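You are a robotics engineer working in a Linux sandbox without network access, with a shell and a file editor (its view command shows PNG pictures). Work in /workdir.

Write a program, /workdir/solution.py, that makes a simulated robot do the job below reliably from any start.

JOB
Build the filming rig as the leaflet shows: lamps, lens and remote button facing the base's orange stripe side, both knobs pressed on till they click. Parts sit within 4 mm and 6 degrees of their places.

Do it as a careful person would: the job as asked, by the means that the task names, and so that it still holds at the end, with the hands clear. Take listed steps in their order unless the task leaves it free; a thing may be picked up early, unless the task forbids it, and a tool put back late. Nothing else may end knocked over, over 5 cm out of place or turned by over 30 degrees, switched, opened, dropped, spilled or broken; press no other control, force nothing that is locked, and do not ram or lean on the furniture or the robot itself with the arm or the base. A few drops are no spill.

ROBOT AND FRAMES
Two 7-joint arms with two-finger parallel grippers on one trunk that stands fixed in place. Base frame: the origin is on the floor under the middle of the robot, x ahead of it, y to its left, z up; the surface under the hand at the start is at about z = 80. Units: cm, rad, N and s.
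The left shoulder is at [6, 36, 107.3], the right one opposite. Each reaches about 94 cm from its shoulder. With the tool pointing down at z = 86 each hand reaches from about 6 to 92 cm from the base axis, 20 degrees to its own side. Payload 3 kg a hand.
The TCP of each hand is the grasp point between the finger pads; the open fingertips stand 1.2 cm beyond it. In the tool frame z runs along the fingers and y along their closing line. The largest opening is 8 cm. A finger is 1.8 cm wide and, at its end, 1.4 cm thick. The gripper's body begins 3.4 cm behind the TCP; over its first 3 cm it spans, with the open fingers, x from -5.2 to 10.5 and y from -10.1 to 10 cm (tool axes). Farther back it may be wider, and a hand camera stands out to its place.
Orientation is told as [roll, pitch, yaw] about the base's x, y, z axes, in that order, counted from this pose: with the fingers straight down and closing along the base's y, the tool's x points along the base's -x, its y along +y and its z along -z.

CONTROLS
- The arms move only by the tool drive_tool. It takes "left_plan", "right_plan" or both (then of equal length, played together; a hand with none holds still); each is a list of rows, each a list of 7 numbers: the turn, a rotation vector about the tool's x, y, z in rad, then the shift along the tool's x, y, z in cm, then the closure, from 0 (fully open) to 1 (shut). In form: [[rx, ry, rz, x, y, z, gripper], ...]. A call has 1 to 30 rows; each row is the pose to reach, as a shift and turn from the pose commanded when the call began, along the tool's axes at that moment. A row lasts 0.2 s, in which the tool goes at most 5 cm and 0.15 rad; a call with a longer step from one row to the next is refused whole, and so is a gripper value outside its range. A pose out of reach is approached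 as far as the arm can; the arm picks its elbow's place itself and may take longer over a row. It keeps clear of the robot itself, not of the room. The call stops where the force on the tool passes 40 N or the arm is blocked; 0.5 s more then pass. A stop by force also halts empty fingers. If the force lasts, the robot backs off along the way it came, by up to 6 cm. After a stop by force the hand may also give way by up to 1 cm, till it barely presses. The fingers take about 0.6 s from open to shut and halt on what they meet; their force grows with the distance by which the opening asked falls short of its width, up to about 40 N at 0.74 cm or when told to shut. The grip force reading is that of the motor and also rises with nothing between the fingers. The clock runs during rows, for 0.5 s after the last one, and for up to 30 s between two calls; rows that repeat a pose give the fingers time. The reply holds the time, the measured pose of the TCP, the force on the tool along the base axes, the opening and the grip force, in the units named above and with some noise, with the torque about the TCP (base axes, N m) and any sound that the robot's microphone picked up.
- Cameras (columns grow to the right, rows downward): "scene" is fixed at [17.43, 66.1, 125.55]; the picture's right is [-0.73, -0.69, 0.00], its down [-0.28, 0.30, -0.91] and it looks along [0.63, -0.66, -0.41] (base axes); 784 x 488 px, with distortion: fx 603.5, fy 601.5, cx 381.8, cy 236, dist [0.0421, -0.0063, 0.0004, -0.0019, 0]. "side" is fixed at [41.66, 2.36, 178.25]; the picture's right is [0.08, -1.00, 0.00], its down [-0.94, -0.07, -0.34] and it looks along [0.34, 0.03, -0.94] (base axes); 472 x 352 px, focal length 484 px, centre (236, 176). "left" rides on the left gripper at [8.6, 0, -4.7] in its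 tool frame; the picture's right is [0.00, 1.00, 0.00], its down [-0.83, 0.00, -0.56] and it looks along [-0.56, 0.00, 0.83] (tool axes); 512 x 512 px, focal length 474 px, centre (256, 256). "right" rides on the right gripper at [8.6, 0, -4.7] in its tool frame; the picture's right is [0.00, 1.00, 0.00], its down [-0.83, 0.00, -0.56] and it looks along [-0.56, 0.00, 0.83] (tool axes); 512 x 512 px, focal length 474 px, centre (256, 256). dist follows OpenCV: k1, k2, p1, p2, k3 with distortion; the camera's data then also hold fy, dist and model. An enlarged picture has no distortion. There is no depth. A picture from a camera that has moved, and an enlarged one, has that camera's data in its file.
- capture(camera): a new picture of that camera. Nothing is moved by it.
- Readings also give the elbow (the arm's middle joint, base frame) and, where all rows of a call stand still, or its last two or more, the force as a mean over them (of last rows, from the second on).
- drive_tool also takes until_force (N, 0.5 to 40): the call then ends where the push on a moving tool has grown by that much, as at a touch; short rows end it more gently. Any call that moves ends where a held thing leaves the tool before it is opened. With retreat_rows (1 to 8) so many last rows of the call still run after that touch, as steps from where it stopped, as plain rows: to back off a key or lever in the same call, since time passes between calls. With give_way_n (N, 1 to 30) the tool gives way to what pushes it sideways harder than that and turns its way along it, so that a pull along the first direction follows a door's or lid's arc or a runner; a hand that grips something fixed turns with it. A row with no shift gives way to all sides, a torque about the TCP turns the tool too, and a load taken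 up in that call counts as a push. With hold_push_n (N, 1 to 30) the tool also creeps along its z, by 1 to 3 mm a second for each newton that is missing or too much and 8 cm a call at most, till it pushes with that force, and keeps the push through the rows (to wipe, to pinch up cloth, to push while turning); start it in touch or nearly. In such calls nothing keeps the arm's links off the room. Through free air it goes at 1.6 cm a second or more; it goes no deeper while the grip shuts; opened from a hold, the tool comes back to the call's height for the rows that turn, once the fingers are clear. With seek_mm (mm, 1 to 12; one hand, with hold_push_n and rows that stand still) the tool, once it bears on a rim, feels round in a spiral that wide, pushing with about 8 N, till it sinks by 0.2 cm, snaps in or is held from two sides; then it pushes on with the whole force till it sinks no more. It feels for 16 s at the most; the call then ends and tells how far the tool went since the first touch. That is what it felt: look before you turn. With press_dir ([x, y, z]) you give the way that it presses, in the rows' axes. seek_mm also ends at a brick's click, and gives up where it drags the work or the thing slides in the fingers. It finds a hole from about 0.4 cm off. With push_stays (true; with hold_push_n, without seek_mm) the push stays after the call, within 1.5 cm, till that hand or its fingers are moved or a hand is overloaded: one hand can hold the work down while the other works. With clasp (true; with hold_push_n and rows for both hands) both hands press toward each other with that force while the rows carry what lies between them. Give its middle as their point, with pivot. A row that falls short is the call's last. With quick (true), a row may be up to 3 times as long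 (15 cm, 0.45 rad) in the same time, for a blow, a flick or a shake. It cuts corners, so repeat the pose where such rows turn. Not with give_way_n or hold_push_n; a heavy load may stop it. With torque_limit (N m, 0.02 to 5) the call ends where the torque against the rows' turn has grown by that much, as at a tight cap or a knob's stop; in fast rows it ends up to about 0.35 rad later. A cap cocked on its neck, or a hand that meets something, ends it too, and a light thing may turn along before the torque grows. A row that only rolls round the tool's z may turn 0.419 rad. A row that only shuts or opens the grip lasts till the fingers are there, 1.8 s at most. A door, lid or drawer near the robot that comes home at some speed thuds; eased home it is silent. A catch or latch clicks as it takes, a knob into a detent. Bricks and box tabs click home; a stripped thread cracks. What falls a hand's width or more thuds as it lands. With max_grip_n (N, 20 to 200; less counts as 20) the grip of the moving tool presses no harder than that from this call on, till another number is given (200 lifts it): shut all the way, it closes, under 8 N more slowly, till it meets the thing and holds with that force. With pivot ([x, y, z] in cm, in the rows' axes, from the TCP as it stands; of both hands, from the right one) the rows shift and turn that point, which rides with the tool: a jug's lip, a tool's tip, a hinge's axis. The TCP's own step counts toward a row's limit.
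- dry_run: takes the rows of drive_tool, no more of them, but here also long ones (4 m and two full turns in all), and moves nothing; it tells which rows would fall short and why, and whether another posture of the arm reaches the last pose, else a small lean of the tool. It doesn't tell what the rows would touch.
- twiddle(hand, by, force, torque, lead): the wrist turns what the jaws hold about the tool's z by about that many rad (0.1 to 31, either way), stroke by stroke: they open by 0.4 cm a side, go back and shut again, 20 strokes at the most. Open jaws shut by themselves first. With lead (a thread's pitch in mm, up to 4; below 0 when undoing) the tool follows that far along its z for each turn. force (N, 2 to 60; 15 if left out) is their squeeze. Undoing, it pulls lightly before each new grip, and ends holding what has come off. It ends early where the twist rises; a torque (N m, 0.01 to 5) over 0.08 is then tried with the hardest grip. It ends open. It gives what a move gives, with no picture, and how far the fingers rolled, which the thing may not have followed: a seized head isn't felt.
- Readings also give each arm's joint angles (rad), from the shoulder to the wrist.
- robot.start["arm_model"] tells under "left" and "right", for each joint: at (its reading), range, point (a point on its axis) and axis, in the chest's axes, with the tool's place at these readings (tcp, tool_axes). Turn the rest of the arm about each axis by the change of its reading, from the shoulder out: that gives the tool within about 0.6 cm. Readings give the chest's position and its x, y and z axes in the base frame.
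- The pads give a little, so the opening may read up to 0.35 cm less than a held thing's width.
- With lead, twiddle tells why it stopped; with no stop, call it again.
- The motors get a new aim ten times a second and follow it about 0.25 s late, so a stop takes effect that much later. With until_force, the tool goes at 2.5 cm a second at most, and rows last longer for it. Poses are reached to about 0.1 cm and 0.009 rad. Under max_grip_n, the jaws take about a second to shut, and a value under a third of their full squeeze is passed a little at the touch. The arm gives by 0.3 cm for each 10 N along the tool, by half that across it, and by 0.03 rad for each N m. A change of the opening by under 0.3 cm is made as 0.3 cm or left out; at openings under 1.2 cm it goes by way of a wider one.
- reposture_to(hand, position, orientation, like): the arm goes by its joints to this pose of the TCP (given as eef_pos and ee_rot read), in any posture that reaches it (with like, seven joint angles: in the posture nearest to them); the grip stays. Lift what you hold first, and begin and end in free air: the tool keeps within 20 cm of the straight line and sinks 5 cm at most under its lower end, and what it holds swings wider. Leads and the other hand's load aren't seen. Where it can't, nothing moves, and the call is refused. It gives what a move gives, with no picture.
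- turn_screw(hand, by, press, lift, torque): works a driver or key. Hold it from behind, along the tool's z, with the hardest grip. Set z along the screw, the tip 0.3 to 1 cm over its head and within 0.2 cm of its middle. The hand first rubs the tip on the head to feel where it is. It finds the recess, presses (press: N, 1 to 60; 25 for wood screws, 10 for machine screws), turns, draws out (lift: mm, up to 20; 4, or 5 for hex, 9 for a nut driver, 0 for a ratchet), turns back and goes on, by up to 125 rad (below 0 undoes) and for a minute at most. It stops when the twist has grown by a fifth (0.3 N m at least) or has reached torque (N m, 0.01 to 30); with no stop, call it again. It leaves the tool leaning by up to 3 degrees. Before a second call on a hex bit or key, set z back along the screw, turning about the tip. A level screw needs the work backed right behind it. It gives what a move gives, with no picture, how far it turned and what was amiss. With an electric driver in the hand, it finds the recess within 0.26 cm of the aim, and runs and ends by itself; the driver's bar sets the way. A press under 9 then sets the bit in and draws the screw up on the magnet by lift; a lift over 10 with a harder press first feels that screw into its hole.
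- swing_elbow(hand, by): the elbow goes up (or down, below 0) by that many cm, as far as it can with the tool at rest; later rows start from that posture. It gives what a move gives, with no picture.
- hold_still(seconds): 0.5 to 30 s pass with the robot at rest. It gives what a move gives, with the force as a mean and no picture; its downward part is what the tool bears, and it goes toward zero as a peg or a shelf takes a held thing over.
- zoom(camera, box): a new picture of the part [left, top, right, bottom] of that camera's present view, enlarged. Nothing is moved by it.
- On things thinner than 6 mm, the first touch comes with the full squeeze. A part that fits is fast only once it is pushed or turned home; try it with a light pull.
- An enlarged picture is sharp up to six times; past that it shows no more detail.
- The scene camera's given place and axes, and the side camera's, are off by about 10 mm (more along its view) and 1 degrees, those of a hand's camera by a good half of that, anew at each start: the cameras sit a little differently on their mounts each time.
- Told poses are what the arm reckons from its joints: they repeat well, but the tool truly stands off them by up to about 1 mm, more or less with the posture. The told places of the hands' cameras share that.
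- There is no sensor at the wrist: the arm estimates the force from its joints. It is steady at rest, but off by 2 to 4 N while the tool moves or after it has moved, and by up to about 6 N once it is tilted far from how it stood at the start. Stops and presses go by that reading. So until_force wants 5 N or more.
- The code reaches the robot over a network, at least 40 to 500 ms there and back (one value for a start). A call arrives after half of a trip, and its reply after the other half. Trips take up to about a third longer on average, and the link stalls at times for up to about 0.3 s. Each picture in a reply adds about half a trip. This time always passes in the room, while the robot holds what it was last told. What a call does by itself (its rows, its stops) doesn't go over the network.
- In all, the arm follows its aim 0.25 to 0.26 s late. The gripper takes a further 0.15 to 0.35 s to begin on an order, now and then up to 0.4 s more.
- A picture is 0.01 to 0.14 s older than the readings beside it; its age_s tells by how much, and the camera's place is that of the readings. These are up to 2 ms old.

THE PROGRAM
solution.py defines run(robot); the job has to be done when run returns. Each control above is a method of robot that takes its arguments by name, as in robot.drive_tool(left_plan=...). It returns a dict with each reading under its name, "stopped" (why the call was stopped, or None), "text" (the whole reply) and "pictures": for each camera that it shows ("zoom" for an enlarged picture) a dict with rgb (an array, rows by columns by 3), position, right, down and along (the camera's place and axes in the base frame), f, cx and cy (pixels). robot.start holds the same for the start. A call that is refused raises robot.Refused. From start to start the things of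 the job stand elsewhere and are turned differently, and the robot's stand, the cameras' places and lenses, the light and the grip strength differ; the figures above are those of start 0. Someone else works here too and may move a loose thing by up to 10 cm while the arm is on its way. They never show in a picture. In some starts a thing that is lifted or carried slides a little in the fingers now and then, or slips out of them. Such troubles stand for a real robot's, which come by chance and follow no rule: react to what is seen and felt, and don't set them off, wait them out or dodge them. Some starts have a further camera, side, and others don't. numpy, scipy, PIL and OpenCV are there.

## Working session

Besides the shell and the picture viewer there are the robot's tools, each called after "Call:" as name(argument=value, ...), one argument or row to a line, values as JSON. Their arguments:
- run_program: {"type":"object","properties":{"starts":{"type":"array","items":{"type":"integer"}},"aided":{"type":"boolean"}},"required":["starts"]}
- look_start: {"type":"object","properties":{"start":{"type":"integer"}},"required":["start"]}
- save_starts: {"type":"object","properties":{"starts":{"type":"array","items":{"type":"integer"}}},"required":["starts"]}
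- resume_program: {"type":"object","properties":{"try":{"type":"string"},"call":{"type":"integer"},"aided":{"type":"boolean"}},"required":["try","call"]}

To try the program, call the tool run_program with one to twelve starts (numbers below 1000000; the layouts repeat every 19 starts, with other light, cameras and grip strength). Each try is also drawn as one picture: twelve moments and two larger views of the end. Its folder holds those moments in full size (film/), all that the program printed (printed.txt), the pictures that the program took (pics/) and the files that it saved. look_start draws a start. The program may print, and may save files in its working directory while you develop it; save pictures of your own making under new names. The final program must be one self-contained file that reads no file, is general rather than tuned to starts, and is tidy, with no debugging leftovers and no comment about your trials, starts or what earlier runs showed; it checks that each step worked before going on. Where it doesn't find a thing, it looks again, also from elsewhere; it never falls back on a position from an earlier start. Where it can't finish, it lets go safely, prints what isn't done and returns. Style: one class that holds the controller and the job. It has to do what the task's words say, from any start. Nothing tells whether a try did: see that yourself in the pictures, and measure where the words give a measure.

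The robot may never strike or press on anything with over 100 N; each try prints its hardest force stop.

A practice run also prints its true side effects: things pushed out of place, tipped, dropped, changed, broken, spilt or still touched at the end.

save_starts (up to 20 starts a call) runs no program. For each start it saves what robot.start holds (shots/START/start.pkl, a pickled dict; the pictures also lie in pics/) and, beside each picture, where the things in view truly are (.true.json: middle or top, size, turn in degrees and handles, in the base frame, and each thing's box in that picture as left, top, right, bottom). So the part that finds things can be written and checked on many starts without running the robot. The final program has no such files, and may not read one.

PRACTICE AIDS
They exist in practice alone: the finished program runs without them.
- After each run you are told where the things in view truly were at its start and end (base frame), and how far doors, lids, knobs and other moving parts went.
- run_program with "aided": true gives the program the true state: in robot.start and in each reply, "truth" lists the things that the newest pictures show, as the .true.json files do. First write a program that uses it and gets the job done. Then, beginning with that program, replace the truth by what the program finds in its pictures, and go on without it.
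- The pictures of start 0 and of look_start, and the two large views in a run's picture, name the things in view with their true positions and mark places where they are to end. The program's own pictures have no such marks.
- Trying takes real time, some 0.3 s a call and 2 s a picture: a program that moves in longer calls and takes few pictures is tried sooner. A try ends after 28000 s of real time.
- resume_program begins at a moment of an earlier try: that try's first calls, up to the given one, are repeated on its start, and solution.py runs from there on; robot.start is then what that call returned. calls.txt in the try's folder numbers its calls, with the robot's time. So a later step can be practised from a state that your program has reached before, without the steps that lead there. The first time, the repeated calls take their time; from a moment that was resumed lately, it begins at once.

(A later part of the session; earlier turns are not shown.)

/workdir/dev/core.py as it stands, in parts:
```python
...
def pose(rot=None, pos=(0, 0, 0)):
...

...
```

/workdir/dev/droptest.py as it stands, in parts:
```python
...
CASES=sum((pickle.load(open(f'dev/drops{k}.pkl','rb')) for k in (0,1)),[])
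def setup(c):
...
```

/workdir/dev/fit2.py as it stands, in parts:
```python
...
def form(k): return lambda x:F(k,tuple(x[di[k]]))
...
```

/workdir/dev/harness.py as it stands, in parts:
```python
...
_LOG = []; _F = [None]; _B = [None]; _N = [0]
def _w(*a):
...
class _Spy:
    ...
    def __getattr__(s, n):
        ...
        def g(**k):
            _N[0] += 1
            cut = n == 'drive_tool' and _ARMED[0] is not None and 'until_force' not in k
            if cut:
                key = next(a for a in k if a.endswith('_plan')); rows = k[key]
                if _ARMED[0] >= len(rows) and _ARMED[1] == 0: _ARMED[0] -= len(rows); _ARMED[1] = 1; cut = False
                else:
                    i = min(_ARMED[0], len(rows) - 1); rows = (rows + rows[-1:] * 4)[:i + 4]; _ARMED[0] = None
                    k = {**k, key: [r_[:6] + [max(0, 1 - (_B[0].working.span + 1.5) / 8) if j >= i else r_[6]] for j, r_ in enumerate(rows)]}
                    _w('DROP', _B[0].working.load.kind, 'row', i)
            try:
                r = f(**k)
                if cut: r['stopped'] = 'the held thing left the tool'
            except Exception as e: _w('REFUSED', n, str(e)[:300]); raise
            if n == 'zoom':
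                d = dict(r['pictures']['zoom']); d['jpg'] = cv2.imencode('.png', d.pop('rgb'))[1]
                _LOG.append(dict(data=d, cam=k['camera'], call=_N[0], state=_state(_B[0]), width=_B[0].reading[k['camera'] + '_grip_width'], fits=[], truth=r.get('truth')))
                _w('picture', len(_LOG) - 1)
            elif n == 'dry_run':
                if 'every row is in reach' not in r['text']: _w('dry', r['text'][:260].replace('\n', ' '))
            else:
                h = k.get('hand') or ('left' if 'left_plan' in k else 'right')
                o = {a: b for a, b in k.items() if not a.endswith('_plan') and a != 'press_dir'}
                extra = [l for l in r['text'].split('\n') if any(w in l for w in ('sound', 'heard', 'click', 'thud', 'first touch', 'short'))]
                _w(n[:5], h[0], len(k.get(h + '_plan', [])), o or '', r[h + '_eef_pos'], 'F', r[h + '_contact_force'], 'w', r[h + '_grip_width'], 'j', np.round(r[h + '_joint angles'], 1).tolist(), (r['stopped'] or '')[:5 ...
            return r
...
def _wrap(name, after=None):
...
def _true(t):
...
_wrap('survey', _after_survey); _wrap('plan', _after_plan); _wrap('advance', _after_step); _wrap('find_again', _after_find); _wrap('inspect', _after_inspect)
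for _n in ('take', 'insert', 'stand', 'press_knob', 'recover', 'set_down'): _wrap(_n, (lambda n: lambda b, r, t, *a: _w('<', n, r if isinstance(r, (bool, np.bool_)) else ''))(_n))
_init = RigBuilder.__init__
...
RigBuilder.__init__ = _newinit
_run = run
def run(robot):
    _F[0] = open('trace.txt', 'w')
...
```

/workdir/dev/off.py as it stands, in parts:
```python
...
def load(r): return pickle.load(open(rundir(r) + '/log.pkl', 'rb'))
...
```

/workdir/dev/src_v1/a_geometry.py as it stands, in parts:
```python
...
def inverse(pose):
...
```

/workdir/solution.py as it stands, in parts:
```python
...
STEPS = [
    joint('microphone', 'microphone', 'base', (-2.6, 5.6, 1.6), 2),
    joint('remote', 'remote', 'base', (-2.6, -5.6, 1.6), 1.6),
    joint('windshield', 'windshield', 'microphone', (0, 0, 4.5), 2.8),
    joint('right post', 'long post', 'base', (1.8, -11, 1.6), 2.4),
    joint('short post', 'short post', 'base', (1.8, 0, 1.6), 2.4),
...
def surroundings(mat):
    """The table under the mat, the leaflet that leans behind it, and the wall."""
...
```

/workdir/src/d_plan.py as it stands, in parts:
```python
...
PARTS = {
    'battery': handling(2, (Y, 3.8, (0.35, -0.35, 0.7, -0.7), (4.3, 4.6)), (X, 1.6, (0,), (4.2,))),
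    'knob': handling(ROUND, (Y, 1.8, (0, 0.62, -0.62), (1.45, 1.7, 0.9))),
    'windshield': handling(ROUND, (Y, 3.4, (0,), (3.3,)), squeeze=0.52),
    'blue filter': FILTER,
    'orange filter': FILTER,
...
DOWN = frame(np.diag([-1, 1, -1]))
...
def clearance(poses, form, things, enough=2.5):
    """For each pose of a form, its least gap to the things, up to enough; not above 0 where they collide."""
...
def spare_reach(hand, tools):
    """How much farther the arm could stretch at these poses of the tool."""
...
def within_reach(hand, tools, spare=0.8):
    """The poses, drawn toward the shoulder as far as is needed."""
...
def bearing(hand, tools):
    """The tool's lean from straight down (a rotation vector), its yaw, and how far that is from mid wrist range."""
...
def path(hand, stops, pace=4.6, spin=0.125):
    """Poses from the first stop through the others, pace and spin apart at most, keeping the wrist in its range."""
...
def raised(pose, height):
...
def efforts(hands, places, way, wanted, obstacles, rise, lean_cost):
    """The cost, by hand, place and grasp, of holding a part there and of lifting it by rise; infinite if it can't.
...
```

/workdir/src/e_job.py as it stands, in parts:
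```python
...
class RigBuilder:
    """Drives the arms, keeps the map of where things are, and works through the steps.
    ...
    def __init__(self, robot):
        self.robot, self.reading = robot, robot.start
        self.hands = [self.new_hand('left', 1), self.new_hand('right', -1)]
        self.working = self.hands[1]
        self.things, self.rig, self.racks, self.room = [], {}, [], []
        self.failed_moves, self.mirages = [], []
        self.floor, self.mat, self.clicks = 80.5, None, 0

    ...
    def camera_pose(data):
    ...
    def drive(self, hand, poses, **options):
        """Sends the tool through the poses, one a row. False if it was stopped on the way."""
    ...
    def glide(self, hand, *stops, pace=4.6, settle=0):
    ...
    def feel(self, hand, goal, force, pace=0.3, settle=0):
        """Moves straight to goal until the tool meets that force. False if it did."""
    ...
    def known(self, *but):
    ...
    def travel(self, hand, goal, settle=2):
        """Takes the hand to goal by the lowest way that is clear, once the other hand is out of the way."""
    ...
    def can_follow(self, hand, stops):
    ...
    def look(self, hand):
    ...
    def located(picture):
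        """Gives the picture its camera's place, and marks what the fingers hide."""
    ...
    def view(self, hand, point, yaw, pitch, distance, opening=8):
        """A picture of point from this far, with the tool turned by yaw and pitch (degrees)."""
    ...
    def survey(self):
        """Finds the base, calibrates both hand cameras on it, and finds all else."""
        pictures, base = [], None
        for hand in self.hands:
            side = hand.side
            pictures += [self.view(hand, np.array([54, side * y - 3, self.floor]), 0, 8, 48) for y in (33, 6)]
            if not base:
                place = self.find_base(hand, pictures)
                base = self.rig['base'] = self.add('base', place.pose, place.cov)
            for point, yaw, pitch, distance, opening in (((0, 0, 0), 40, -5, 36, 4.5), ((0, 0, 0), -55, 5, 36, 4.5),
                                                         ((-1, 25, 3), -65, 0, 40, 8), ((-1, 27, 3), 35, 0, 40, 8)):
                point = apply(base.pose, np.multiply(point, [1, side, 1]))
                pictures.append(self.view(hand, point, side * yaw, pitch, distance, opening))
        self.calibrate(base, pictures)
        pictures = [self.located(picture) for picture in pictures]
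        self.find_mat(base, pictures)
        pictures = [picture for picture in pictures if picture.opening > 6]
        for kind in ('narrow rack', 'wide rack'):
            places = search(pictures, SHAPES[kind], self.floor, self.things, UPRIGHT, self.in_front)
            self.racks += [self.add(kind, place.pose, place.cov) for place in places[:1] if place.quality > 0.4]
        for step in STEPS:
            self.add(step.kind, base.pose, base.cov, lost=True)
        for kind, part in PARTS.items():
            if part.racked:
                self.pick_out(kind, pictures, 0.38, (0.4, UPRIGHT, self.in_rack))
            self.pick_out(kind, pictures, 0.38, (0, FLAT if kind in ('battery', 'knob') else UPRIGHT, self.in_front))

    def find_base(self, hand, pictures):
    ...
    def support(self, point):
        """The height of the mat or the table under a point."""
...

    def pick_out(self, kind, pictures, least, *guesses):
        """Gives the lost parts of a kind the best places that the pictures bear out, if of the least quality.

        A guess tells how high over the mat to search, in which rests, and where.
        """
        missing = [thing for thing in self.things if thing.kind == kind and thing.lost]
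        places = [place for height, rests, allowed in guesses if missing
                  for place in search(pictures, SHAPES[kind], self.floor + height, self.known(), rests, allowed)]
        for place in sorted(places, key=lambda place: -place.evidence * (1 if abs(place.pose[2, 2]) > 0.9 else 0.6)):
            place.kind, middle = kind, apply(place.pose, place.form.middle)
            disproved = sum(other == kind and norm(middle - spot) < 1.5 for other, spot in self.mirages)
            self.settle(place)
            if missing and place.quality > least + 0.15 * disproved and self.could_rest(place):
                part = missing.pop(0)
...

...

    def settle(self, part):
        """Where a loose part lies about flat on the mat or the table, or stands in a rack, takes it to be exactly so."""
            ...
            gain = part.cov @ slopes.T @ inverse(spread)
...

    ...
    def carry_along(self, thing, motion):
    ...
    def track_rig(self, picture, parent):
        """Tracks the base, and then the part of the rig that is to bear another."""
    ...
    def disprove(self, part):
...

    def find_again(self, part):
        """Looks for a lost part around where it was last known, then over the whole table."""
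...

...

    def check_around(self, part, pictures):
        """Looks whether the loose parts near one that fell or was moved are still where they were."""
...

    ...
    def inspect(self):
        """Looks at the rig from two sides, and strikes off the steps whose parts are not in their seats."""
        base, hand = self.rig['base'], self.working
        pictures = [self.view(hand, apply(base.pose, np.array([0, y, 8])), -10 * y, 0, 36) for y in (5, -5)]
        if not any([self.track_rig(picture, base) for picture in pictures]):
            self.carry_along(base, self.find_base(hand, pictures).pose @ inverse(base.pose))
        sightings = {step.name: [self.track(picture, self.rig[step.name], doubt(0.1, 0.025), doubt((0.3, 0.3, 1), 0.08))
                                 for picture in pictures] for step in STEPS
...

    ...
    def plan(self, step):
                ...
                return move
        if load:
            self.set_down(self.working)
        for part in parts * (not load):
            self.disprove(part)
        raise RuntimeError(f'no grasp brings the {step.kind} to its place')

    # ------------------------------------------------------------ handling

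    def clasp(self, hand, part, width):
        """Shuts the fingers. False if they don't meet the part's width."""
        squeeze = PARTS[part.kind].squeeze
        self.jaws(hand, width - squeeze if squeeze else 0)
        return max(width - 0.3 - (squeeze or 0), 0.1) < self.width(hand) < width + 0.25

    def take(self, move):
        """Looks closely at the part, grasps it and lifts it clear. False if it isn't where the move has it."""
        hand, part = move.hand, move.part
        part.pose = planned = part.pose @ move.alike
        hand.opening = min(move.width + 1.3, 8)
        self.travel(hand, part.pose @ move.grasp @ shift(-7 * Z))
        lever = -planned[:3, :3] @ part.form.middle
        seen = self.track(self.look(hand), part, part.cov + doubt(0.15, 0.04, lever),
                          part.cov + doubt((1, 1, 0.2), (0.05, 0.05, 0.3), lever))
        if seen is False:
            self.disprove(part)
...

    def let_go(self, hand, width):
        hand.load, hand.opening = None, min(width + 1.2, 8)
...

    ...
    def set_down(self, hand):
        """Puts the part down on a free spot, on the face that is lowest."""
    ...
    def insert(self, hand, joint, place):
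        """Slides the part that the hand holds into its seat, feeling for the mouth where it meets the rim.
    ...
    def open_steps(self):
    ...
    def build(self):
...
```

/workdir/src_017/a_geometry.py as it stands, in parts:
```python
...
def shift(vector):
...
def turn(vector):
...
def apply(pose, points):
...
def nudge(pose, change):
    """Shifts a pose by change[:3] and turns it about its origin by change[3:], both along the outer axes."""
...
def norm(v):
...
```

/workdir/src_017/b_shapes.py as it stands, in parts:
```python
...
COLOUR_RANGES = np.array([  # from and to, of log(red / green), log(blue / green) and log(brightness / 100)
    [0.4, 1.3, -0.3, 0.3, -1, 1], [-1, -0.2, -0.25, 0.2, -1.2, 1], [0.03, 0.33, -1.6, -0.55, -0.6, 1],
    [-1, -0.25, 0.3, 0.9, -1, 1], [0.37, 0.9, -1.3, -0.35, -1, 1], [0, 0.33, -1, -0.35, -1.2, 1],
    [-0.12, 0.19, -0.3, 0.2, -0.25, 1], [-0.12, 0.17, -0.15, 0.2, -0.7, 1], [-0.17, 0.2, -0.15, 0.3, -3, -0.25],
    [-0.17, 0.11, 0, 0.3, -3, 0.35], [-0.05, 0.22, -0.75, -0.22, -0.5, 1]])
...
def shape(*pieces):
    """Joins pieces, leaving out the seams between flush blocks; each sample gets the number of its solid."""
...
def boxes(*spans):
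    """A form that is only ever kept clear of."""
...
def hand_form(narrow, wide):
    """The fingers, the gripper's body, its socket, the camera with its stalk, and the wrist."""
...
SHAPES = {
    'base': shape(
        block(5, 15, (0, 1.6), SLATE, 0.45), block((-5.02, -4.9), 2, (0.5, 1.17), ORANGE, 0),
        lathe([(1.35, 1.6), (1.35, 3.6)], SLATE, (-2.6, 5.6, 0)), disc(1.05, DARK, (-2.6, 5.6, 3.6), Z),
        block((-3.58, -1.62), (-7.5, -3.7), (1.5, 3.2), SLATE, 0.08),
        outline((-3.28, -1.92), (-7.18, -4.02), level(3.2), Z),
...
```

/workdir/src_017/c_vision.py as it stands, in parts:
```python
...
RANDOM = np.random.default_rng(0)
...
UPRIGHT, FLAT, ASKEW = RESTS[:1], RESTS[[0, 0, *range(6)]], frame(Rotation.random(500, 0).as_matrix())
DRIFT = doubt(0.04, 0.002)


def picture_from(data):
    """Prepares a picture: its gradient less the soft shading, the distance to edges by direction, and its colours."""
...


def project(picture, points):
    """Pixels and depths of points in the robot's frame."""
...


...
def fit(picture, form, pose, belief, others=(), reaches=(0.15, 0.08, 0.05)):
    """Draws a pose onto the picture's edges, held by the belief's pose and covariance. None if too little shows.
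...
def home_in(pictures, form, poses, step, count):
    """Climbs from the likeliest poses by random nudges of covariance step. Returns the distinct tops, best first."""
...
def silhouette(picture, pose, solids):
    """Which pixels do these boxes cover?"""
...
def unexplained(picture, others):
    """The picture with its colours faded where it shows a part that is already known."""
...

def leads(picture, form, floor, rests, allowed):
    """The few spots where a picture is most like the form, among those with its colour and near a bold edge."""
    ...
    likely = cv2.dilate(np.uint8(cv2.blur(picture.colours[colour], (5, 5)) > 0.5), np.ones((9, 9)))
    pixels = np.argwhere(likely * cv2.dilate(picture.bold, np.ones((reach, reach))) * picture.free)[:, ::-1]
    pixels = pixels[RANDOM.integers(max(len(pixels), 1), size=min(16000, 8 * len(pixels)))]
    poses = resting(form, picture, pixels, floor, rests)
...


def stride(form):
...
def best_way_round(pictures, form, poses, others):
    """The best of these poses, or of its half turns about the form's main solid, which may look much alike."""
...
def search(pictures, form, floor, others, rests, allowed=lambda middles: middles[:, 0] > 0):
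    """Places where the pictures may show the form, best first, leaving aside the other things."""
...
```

```bash
cd /workdir && cp -r src src_018 && python3 - <<'E'
import re
def sub(path, old, new):
    s = open(path).read(); assert s.count(old) == 1, (path, old[:60], s.count(old)); open(path, 'w').write(s.replace(old, new))
V, J, P = 'src/c_vision.py', 'src/e_job.py', 'src/d_plan.py'
s = open(V).read()
a, b = s.index('def picture_from'), s.index('def project')
s = s[:a] + '''def edge_maps(gx, gy, grain):
    """A gradient with its strength, and the distance to its ridges for each of eight directions."""
    size = np.hypot(gx, gy)
    dx, dy = (np.take_along_axis(g, size.argmax(2)[..., None], 2)[..., 0] for g in (gx, gy))
    ridges = cv2.Canny(*(np.int16(100 * g) for g in (dx, dy)), 300 * grain + 70, 450 * grain + 100, L2gradient=True)
    heading = np.arctan2(dx, -dy) * 8 / np.pi
    distance = [cv2.distanceTransform(np.uint8((ridges == 0) | (np.abs((heading - k + 4) % 8 - 4) > 1.1)),
                                      cv2.DIST_L2, 3) for k in range(8)]
    return dict(gx=gx, gy=gy, grain=grain, strength=size.max(2), distance=np.array(distance))


def picture_from(data):
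    """Prepares a picture: its edges, without fine ruled lines and soft shading, and its likeness to each colour."""
    soft = cv2.GaussianBlur(data['rgb'].astype(np.float32), (0, 0), 0.8)
    unruled = np.sqrt(np.minimum(cv2.morphologyEx(soft, cv2.MORPH_CLOSE, np.ones((5, 5))), 1.13 * soft) + 20)
    slope = np.array([cv2.Sobel(unruled, cv2.CV_32F, *order, scale=2.75) for order in ((1, 0), (0, 1))])
    shading = np.array([cv2.GaussianBlur(g, (0, 0), 4) for g in slope])
    gx, gy = slope * np.clip(1 - (slope * shading).sum(0) / ((slope ** 2).sum(0) + 1e-6), 0, 1)
    red, green, blue = np.log(soft + 8).transpose(2, 0, 1)
    hue = np.array([red - green, blue - green, np.log(soft.max(2) / 100 + 0.08)])
    leeway = np.float32([0.05, 0.07, 0.2])[:, None, None]
    colours = [1 / (1 + (((hue - np.clip(hue, bounds[::2], bounds[1::2])) / leeway) ** 2).sum(0))
               for bounds in np.float32(COLOUR_RANGES)[..., None, None]]
    framed = np.pad(np.ones(np.subtract(red.shape, 8), bool), 4)
    return Record(**edge_maps(gx, gy, float(np.median(np.hypot(gx, gy).max(2)))), colours=np.array(colours),
                  glare=0.7 * (soft.max(2) > 215), framed=framed, free=framed, fingers=[], f=data['f'],
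                  lens=np.array([[data['f'], 0, data['cx'] - 0.5], [0, data['f'], data['cy'] - 0.5], Z]))


''' + s[b:]
open(V, 'w').write(s)
sub(V, '''    pixels = np.argwhere(likely * cv2.dilate(picture.bold, np.ones((reach, reach))) * picture.free)[:, ::-1]
''', '''    bold = cv2.dilate(np.uint8(picture.strength > 9), np.ones((reach, reach)))
    pixels = np.argwhere(likely * bold * picture.free)[:, ::-1]
''')
sub(V, '''def leads(''', '''def backdrop(picture, parts):
    """Where a picture was taken from, and how strong its edges are apart from these parts."""
    covered = np.any([silhouette(picture, part.pose, part.form.solids + np.r_[0 * X, [0.3] * 3]) for part in parts], 0)
    strength = cv2.dilate(np.maximum(picture.strength - 2 * picture.grain, 0) * ~covered, np.ones((5, 5)))
    return Record(strength=strength, camera=picture.camera, lens=picture.lens, hand=picture.hand, tool=picture.tool,
                  opening=picture.opening)


def changes(picture, old, floor):
    """The picture with those edges faded that an older backdrop, taken from the same place, has too."""
    now, then = (p.lens @ (inverse(p.camera) @ shift(floor * Z))[:3, [0, 1, 3]] for p in (picture, old))
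    before = cv2.warpPerspective(old.strength, now @ inverse(then), old.strength.shape[::-1])
    fresh = np.clip(1 - 1.3 * before / (picture.strength + 1e-6), 0, 1)[..., None]
    return Record(**{**vars(picture), **edge_maps(picture.gx * fresh, picture.gy * fresh, picture.grain)})


def leads(''')

sub(J, '''        self.things, self.rig, self.racks, self.room = [], {}, [], []
        self.failed_moves, self.mirages = [], []
''', '''        self.things, self.rig, self.racks, self.room = [], {}, [], []
        self.backdrops, self.failed_moves, self.mirages = [], [], []
''')
sub(J, '''        pictures = [picture for picture in pictures if picture.opening > 6]
        for kind in ('narrow rack', 'wide rack'):
            places = search(pictures, SHAPES[kind], self.floor, self.things, UPRIGHT, self.in_front)
''', '''        wide = [picture for picture in pictures if picture.opening > 6]
        for kind in ('narrow rack', 'wide rack'):
            places = search(wide, SHAPES[kind], self.floor, self.things, UPRIGHT, self.in_front)
''')
sub(J, '''                self.pick_out(kind, pictures, 0.38, (0.4, UPRIGHT, self.in_rack))
            self.pick_out(kind, pictures, 0.38, (0, FLAT if kind in ('battery', 'knob') else UPRIGHT, self.in_front))
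''', '''                self.pick_out(kind, wide, 0.38, self.in_rack, [(0.4, UPRIGHT)])
            self.pick_out(kind, wide, 0.38, self.in_front, [(0, FLAT if kind in ('battery', 'knob') else UPRIGHT)])
        self.backdrops = [backdrop(picture, self.known(base, *self.racks)) for picture in pictures]
''')
s = open(J).read()
a, b = s.index('    def pick_out'), s.index('    def settle')
s = s[:a] + '''    def pick_out(self, kind, pictures, least, allowed, lies=ANY_LIE):
        """Gives the lost parts of a kind the best places that the pictures bear out, if of the least quality.

        allowed tells where to search; a lie tells how high over the mat, and in which rests.
        """
        missing = [thing for thing in self.things if thing.kind == kind and thing.lost]
        places = [place for height, rests in lies if missing
                  for place in search(pictures, SHAPES[kind], self.floor + height, self.known(), rests, allowed)]
        for place in sorted(places, key=lambda place: -place.evidence * (1 if abs(place.pose[2, 2]) > 0.9 else 0.6)):
            place.kind = kind
            self.settle(place)
            if missing and self.could_rest(place) and self.accept(missing[0], place, least):
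                missing.pop(0)

    def accept(self, part, place, least):
        """Takes a lost part to be at this place if that is of the least quality, or of more where it failed before."""
        middle = apply(place.pose, part.form.middle)
        disproved = sum(kind == part.kind and norm(middle - spot) < 1.5 for kind, spot in self.mirages)
        if place.quality > least + 0.15 * disproved:
            part.pose, part.cov, part.lost = place.pose, place.cov, False
        return not part.lost

    def could_rest(self, part):
        """Does a part, so placed, lie on the mat or the table or lean on something, and pass through nothing?"""
        middle, solid = apply(part.pose, part.form.middle), self.known(*self.racks * PARTS[part.kind].racked)
        low = middle[2] - self.support(middle) < part.form.half[np.abs(part.pose[2, :3]).argmax()] + 0.8
        return clearance(part.pose[None], part.form, solid + self.room[2:]) > -0.7 and (
            low or clearance(part.pose[None], part.form, self.known() + self.room) < 0.4)

''' + s[b:]
a, b = s.index('    def find_again'), s.index('    def check_around')
s = s[:a] + '''    def views_of(self, point, distance):
        hand = self.hands[int(point[1] < 0)]
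        return [self.view(hand, point, hand.side * yaw, 0, distance) for yaw in (-40, 30)]

    def views_of_rig(self):
        points = apply(self.rig['base'].pose, np.array([[0, 5, 8], [0, -5, 8]]))
        return [self.view(self.working, point, yaw, 0, 36) for point, yaw in zip(points, (-50, 50))]

    def view_changes(self, old):
        old.hand.opening = old.opening
        self.travel(old.hand, old.tool)
        return changes(self.look(old.hand), old, self.floor)

    def scan(self, last):
        """Yields a few pictures at a time, the likeliest first, with the least quality that a find in them needs.

        The first show only what has changed since the survey; the later ones show all that is on the table.
        """
        olds = sorted(self.backdrops, key=lambda old: norm(project(old, last[None])[0][0] - old.lens[:2, 2]))
        spots = [self.mat.pose[:3, 3] + [x, y, 0] for x in (0, -22) for y in (0, 28, -28)]
        for least in (0.45, 0.33):
            for k in range(0, len(olds), 3):
                yield [self.view_changes(old) for old in sorted(olds[k:k + 3], key=lambda old: old.hand.side)], least
            for spot in sorted([last, *spots], key=lambda spot: norm(spot - last)):
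                yield self.views_of(spot, 40), least + 0.07

    def find_again(self, part):
        """Looks for a lost part in the rig's seats and then all over the table, and looks closer at what turns up."""
        last = np.r_[apply(part.pose, part.form.middle)[:2], self.floor]
        if self.find_in_seat(part, self.views_of_rig()):
            return
        for pictures, least in self.scan(last):
            self.pick_out(part.kind, pictures, least, self.in_front)
            if not part.lost:
                lead, part.lost = apply(part.pose, part.form.middle), True
                closer = self.views_of(lead, 34)
                self.pick_out(part.kind, closer + pictures, least - 0.03, lambda points: norm(points - lead) < 4)
                if not part.lost:
                    return self.check_around(part, closer)
        raise LookupError(f'the {part.kind} is not to be found')

    def find_in_seat(self, part, pictures):
        """Looks whether a lost part sits in or on a free seat that it would fit."""
        pictures, places = [unexplained(picture, self.known()) for picture in pictures], []
        for step in self.open_steps():
            if step.kind.split()[-1] == part.kind.split()[-1] and step.parent in self.rig:
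                seat, out = self.rig[step.parent].pose @ step.seat, RANDOM.uniform(0, 1, 3000)
                play = out[:, None] * RANDOM.standard_normal((len(out), 6)) * [0.5, 0.5, 0, 0.1, 0.1, 0.15]
                poses = home_in(pictures, part.form, nudge(raised(seat, out * step.depth), play), stride(part.form), 16)
                places.append(best_way_round(pictures, part.form, [seat, *poses[:2]], self.known()))
        return any(self.accept(part, place, 0.55) for place in sorted(places, key=lambda place: -place.evidence))

''' + s[b:]
open(J, 'w').write(s)
sub(J, '''        base, hand = self.rig['base'], self.working
        pictures = [self.view(hand, apply(base.pose, np.array([0, y, 8])), -10 * y, 0, 36) for y in (5, -5)]
        if not any([self.track_rig(picture, base) for picture in pictures]):
            self.carry_along(base, self.find_base(hand, pictures).pose @ inverse(base.pose))
''', '''        base, pictures = self.rig['base'], self.views_of_rig()
        if not any([self.track_rig(picture, base) for picture in pictures]):
            self.carry_along(base, self.find_base(self.working, pictures).pose @ inverse(base.pose))
''')
sub(V, '''DRIFT = doubt''', '''ANY_LIE = [(0, FLAT), (1.8, FLAT), (0, ASKEW), (1.5, ASKEW)]
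DRIFT = doubt''')
sub(J, '''        if load:
            self.set_down(self.working)
        for part in parts * (not load):
            self.disprove(part)
        raise RuntimeError(f'no grasp brings the {step.kind} to its place')
''', '''        if load:
            self.set_down(self.working)
        elif not self.drag(parts[0]):
            self.disprove(parts[0])
        raise RuntimeError(f'no grasp brings the {step.kind} to its place')

    def drags(self, part):
        """Ways to draw a part along under the shut fingertips: hand, tool and shift, those that free it most first."""
        skin, obstacles = part.form.skin, self.known(part) + self.room
        tops = apply(part.pose, RANDOM.choice(skin[skin[:, 3:6] @ part.pose[2, :3] > 0.5, :3], 400))
        leans, yaws = RANDOM.uniform(-0.5, 0.5, tops.shape) * (X + Y), np.outer(RANDOM.uniform(0, 6.28, len(tops)), Z)
        tools = shift(tops + 0.5 * Z) @ turn(leans) @ turn(yaws) @ DOWN @ shift(-1.15 * Z)
        pulls = shift(np.multiply.outer(np.arange(0, 11, 2), turn(np.outer(np.arange(12) * np.pi / 6, Z))[:, :3, 0]))
        apart = np.tile(clearance(tools, hand_form(0, 0), [part]) > 0, (2, 1))
        costs = efforts(self.hands, pulls.reshape(-1, 4, 4), Record(width=0, poses=tools), apart, obstacles, 2.5, 2)
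        costs = costs.reshape(2, *pulls.shape[:2], -1)
        gaps = clearance(pulls.reshape(-1, 4, 4) @ raised(part.pose, 0.3), part.form, obstacles).reshape(pulls.shape[:2])
        freedom = (costs < 5).any(0).mean(-1)[..., None]
        costs = np.maximum.accumulate(costs + np.where(gaps > 0, 0, np.inf)[..., None], 1) - 10 * freedom
        costs += 0.5 * norm(tops - apply(part.pose, part.form.middle))
        costs[:, 0] = np.inf
        best = np.unravel_index(costs.argsort(None)[:min(np.isfinite(costs).sum(), 20)], costs.shape)
        return [(self.hands[h], tools[t], pulls[far, way]) for h, far, way, t in zip(*best)]
''')
sub(J, '''    def let_go(self''', '''    def drag(self, part):
        """Draws a part that no grasp reaches into the open, where it has to be found anew. False if there is no way."""
        for hand, tool, pull in self.drags(part):
            if self.can_follow(hand, [within_reach(hand, raised(tool, 20)), tool, pull @ tool]):
                hand.opening = 0
                self.travel(hand, raised(tool, 3))
                part.pose, part.lost = pull @ part.pose, True
                self.feel(hand, raised(tool, -1.5), 6)
                self.drive(hand, path(hand, [hand.aim, pull @ hand.aim], 0.6), hold_push_n=7,
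                           press_dir=(-hand.aim[2, :3]).tolist())
                hand.aim = self.tool(hand)
                self.glide(hand, raised(hand.aim, 2.5), pace=1.3)
                return True
        return False

    def let_go(self''')
E
cat > /tmp/d.py <<'E'
import sys; sys.path.insert(0,'/workdir/dev')
from droptest import *
for i in [6,42,45,48,63,66,90,102,180,207,258]:
    c=CASES[i]; b,p,st=setup(c); b.settle(p); t0=time.process_time()
    out=f"{i:3d} {c['base']} {st.name:13s} at {(apply(p.pose,p.form.middle)-[*c['base'],80.5]).round(1)} up {p.pose[2,:3].round(2)}"
    for n in range(3):
        d=b.drags(p)
        if not d: out+=' NODRAG'; break
        h,tool,pull=d[0]; p.pose=pull@p.pose; out+=f' | {h.name[0]} {pull[:2,3].round(1)} lean {np.degrees(norm(bearing(h,tool)[0])):.0f} cpu {time.process_time()-t0:.0f}'
        m=best(b,p,st)
        if m: out+=f' OK c{m.cost:.0f}'; break
    print(out,flush=True)
E
OMP_NUM_THREADS=1 python3 /tmp/d.py
```

```text
  6 (77.3, 5) windshield    at [14.2 -4.7  1.2] up [ 1.  0. -0.] NODRAG
 42 (77.3, 5) orange filter at [11.8 -6.3  0.1] up [-1. -0.  0.] NODRAG
 45 (77.3, 5) orange filter at [-1.2 10.2  3.3] up [ 0.75  0.66 -0.  ] NODRAG
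 48 (77.3, 5) blue filter   at [-1.1 -7.1  3.9] up [-0.3   0.95 -0.  ] NODRAG
 63 (72.3, 0) windshield    at [ 23.9 -31.7   1.2] up [ 1.  0. -0.] NODRAG
 66 (72.3, 0) right post    at [-3.9 11.2  2.4] up [-0. -1.  0.] | l [-10.   0.] lean 7 cpu 3 OK c4
 90 (72.3, 0) right battery at [ 11.7 -11.9   1.9] up [-0.  1.  0.] NODRAG
102 (72.3, 0) right knob    at [ 0.9 17.   0.9] up [1. 0. 0.] NODRAG
180 (77.3, -5) cradle        at [13.5 15.1  1.7] up [-0.2  -0.03 -0.98] | l [0. 4.] lean 25 cpu 0 | l [ 0. 10.] lean 23 cpu 2 OK c14
207 (77.3, -5) blue filter   at [  4.1 -18.4   2.1] up [ 1.  0. -0.] | r [-5.  -8.7] lean 5 cpu 3 OK c16
258 (67.3, -10) orange filter at [  2.1 -21.    2.1] up [-1. -0.  0.] | r [ -0. -10.] lean 15 cpu 3 OK c8
```

```bash
cd /workdir && python3 - <<'E'
J='src/e_job.py'
s = open(J).read()
a, b = s.index('    def drags'), s.index('    # ------------------------------------------------------------ handling')
s = s[:a] + '''    def drags(self, part):
        """Ways to draw a part along under the shut fingertips, as hand, tool and shift; the most freeing come first."""
        skin, middle, obstacles = part.form.skin, apply(part.pose, part.form.middle), self.known(part) + self.room
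        tops = apply(part.pose, RANDOM.choice(skin[skin[:, 3:6] @ part.pose[2, :3] > 0.5, :3], 6000))
        leans, yaws = RANDOM.normal(0, 0.45, tops.shape) * (X + Y), np.outer(RANDOM.uniform(0, 6.28, len(tops)), Z)
        way = Record(width=0, poses=shift(tops + 0.7 * Z) @ turn(leans) @ turn(yaws) @ DOWN @ shift(-1.15 * Z))
        apart = np.tile(clearance(way.poses, hand_form(0, 0), [part]) > 0, (2, 1))
        first = efforts(self.hands, UPRIGHT, way, apart, obstacles, 2.5, 2) + 0.5 * norm(tops - middle)
        chosen = first.min(0)[0].argsort()[:200]
        way.poses, first, found = way.poses[chosen], first[..., chosen], []
        for heading in turn(np.outer(np.arange(12) * np.pi / 6, Z)):
            pulls = shift(np.outer(np.arange(2, 13, 2), heading[:3, 0]))
            costs = np.maximum(first, efforts(self.hands, pulls, way, np.isfinite(first[:, 0]), obstacles, 2.5, 2))
            costs[:, clearance(pulls @ raised(part.pose, 0.3), part.form, obstacles) <= 0] = np.inf
            headroom = clearance(shift(middle) @ pulls, boxes((0.1, 0.1, (4, 25))), obstacles, 11.0)
            for hand, cost in zip(self.hands, np.maximum.accumulate(costs, 1)):
                gain = headroom + np.minimum(spare_reach(hand, shift(middle) @ pulls @ DOWN), 6)
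                found += zip(cost.min(1) - 0.5 * gain, [hand] * len(pulls), way.poses[cost.argmin(1)], pulls)
        return [rest for cost, *rest in sorted(found, key=lambda drag: drag[0])[:20] if cost < np.inf]

''' + s[b:]
open(J, 'w').write(s)
E
OMP_NUM_THREADS=1 python3 /tmp/d.py
```

```text
  6 (77.3, 5) windshield    at [14.2 -4.7  1.2] up [ 1.  0. -0.] NODRAG
 42 (77.3, 5) orange filter at [11.8 -6.3  0.1] up [-1. -0.  0.] NODRAG
 45 (77.3, 5) orange filter at [-1.2 10.2  3.3] up [ 0.75  0.66 -0.  ] | l [-5.2  3. ] lean 28 cpu 2 OK c17
 48 (77.3, 5) blue filter   at [-1.1 -7.1  3.9] up [-0.3   0.95 -0.  ] | r [-0. -6.] lean 39 cpu 3 OK c26
 63 (72.3, 0) windshield    at [ 23.9 -31.7   1.2] up [ 1.  0. -0.] NODRAG
 66 (72.3, 0) right post    at [-3.9 11.2  2.4] up [-0. -1.  0.] | r [-8.  0.] lean 21 cpu 4 OK c5
 90 (72.3, 0) right battery at [ 11.7 -11.9   1.9] up [-0.  1.  0.] | r [ -0. -12.] lean 35 cpu 1 OK c11
102 (72.3, 0) right knob    at [ 0.9 17.   0.9] up [1. 0. 0.] NODRAG
180 (77.3, -5) cradle        at [13.5 15.1  1.7] up [-0.2  -0.03 -0.98] | l [ 0. 12.] lean 28 cpu 1 OK c14
207 (77.3, -5) blue filter   at [  4.1 -18.4   2.1] up [ 1.  0. -0.] | r [ -0. -12.] lean 15 cpu 3 OK c15
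258 (67.3, -10) orange filter at [  2.1 -21.    2.1] up [-1. -0.  0.] | r [ -0. -12.] lean 19 cpu 4 OK c8
```

```bash
cd /workdir && python3 - <<'E'
def sub(path, old, new):
    s = open(path).read(); assert s.count(old) == 1, (path, old[:60], s.count(old)); open(path, 'w').write(s.replace(old, new))
sub('src/e_job.py', 'raised(part.pose, 0.3), part.form, obstacles) <= 0]', 'raised(part.pose, 0.1), part.form, obstacles) < -0.3]')
H='dev/harness.py'
sub(H, '''            cut = n == 'drive_tool' and''', '''            if not _B[0].__dict__.get('working') or _B[0].working.load is None: _ARMED[0] = None
            cut = n == 'drive_tool' and''')
sub(H, '''for _n in ('take',''', '''def _after_pick(b, r, t, kind, pictures, least, *a):
    if b.backdrops: _w('  pick', kind, len(pictures), least, f'cpu {t:.0f}')
_wrap('pick_out', _after_pick)
def _after_accept(b, r, t, part, place, least):
    if b.backdrops: _w('  accept' if r else '  reject', part.kind, f'q{place.quality:.2f} e{place.evidence:.0f}', apply(place.pose, part.form.middle).round(1), _true(part) if r else '')
_wrap('accept', _after_accept)
for _n in ('drag', 'find_in_seat', 'take',''')
sub(H, '''_run = run
''', '''_RESUME = RESUMESPEC
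def _restore(b, robot):
    L = _pk.load(open(f'/workdir/runs/{_RESUME[0]}/log.pkl', 'rb')); e = next(x for x in L['log'] if x['call'] == _RESUME[1]); st = e['state']
    def things(st): return [Record(kind=t['kind'], form=SHAPES[t['kind']], pose=t['pose'], cov=t['cov'], lost=t['lost'], step=next((s for s in STEPS if s.name == t['step']), None)) for t in st['things']]
    b.robot = _Spy(robot); b.things = things(st); b.floor = st['floor']; b.clicks = 0; b.failed_moves = []; b.mirages = []
    b.rig = {t.step.name: t for t in b.things if t.step}; b.rig['base'] = b.things[0]; b.racks = [t for t in b.things if t.kind.endswith('rack')]
    b.hands = [Record(**h) for h in st['hands']]
    for h in b.hands: h.load = None if h.load is None else b.things[h.load]
    b.working = next(h for h in b.hands if h.name == st['working']); b.mat = Record(form=SHAPES['mat'], pose=st['mat']); b.room = [b.mat, *surroundings(b.mat.pose)]
    b.reading = robot.hold_still(seconds=0.5); _N[0] = _RESUME[1] + 1
    b.robot.start = {'left_joint angles': [-0.012, -0.119, -0.005, 2.063, 0.0, 1.197, -0.017], 'right_joint angles': [0.171, -0.044, 0.082, 1.998, 0.003, 1.187, 0.251]}
    b.backdrops = []; _LOG[:] = L['log'][:13]
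    for x in L['log'][:12]:
        d = dict(x['data']); d['rgb'] = cv2.imdecode(d['jpg'], 1); p = picture_from(d); p.hand = next(h for h in b.hands if h.name == x['cam']); p.opening = x['width']
        p.tool = b.camera_pose(d) @ inverse(p.hand.mount); b.backdrops.append(backdrop(b.located(p), [t for t in things(L['log'][12]['state']) if t.kind in PARTS and not t.lost]))
    b.survey = lambda: None
    _RNG[0] = np.random.default_rng(1); _TODO[:] = _DROPS or []
if _RESUME:
    def _newinit(self, robot): _B[0] = self; self.reading = {}; _restore(self, robot)
    RigBuilder.__init__ = _newinit
_run = run
''')
E
cat > build.sh <<'E'
#!/bin/bash
# ./build.sh final | ./build.sh [number or list of steps whose part the harness lets fall] ["('run', call)" to resume from]
cd /workdir
cat src/[a-e]_*.py > solution.py
[ "$1" = final ] || sed "s/DROPSPEC/${1:-0}/; s/RESUMESPEC/${2:-None}/" dev/harness.py >> solution.py
python3 -c "import ast;ast.parse(open('solution.py').read())" && wc -l solution.py
E
OMP_NUM_THREADS=1 python3 /tmp/d.py | grep -E "102|NODRAG"; ./build.sh 0 "('018_start5', 410)"; grep -nE "^ *(409|410|411)\b" runs/018_start5/calls.txt | cut -c1-150; ls runs | tail -3
```

```text
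  6 (77.3, 5) windshield    at [14.2 -4.7  1.2] up [ 1.  0. -0.] NODRAG
 42 (77.3, 5) orange filter at [11.8 -6.3  0.1] up [-1. -0.  0.] NODRAG
 63 (72.3, 0) windshield    at [ 23.9 -31.7   1.2] up [ 1.  0. -0.] NODRAG
102 (72.3, 0) right knob    at [ 0.9 17.   0.9] up [1. 0. 0.] | l [2. 0.] lean 25 cpu 3 | l [2. 0.] lean 27 cpu 7 | l [-2.  0.] lean 25 cpu 11
1712 solution.py
409:409 1043.4 s drive_tool
410:410 1043.7 s zoom
411:411 1062.7 s drive_tool
018_start4
018_start5
018_start8
```

Call:
resume_program(
  try="018_start5",
  call=410,
  aided=true,
)

```text
start 5: the program ran to its end; ended at 2850 s after 510 calls; force stops 0; side effects: none; picture: runs/019_start5/film.png
truly, at the start (base frame, cm): rig base middle [72.3, -5.0, 82.5], turned -90.0 degrees; long post middle [62.3, 15.5, 86.4], turned -90.0 degrees; long post middle [74.3, 15.5, 86.4], turned -90.0 degrees; short post middle [68.3, 15.5, 84.4], turned -90.0 degrees; lamp head middle [63.0, 24.0, 84.0], turned -90.0 degrees; battery pack middle [49.6, -32.6, 82.6], turned 6.0 degrees; orange filter middle [77.0, -26.5, 84.8], turned -90.0 degrees; lamp head middle [73.0, 24.0, 84.0], turned -90.0 degrees; battery pack middle [61.8, -41.0, 83.1], turned -90.0 degrees; blue filter middle [70.5, -26.5, 84.8], turned -90.0 degrees; camera cradle middle [81.8, 26.0, 82.2], turned -90.0 degrees; pocket camera middle [69.9, -38.0, 82.8], turned -90.0 degrees; stick microphone middle [80.3, 15.5, 84.5], turned -90.0 degrees; microphone windshield middle [78.8, -38.0, 82.6], turned -90.0 degrees; shutter remote middle [63.8, -26.5, 83.5], turned -90.0 degrees; lamp knob middle [62.3, 31.0, 81.2], turned -90.0 degrees
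truly, at the end (base frame, cm): rig base middle [72.3, -5.0, 82.5], turned -90.0 degrees; long post middle [74.2, -16.0, 87.6], turned 180.0 degrees; long post middle [74.3, 6.0, 87.6], turned -90.0 degrees; short post middle [74.2, -5.0, 85.6], turned 90.0 degrees; lamp head middle [75.2, -16.0, 94.4], turned -90.0 degrees; battery pack middle [76.7, 5.9, 93.8], turned 90.0 degrees; orange filter middle [73.1, 5.9, 95.3], turned -90.0 degrees; lamp head middle [75.2, 6.0, 94.4], turned -90.0 degrees; battery pack middle [76.6, -16.0, 93.8], turned -90.0 degrees; blue filter middle [73.1, -16.1, 95.3], turned -90.0 degrees; camera cradle middle [74.1, -5.0, 89.0], turned 89.0 degrees; pocket camera middle [73.7, -5.1, 91.9], turned -91.0 degrees; stick microphone middle [69.7, 0.6, 85.7], turned -22.0 degrees; microphone windshield middle [69.8, 0.6, 88.7], turned -104.0 degrees; shutter remote middle [69.7, -10.6, 84.7], turned -89.0 degrees; lamp knob middle [74.8, -16.0, 97.9], turned -179.0 degrees
Setback: no grasp brings the orange filter to its place.
Setback: no grasp brings the orange filter to its place.
Setback: no grasp brings the orange filter to its place.
Setback: no grasp brings the orange filter to its place.
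Setback: no grasp brings the orange filter to its place.
Setback: no grasp brings the orange filter to its place.
Setback: no grasp brings the orange filter to its place.
Setback: no grasp brings the orange filter to its place.
Setback: the orange filter does not seem to be in its seat.
Setback: no grasp brings the orange filter to its place.
Setback: no grasp brings the orange filter to its place.
Setback: the knob or the right lamp is not where it was.
Setback: the knob or the right lamp is not where it was.
Setback: the knob or the right lamp is not where it was.
The rig is built.
time 2850.1 done 16
```

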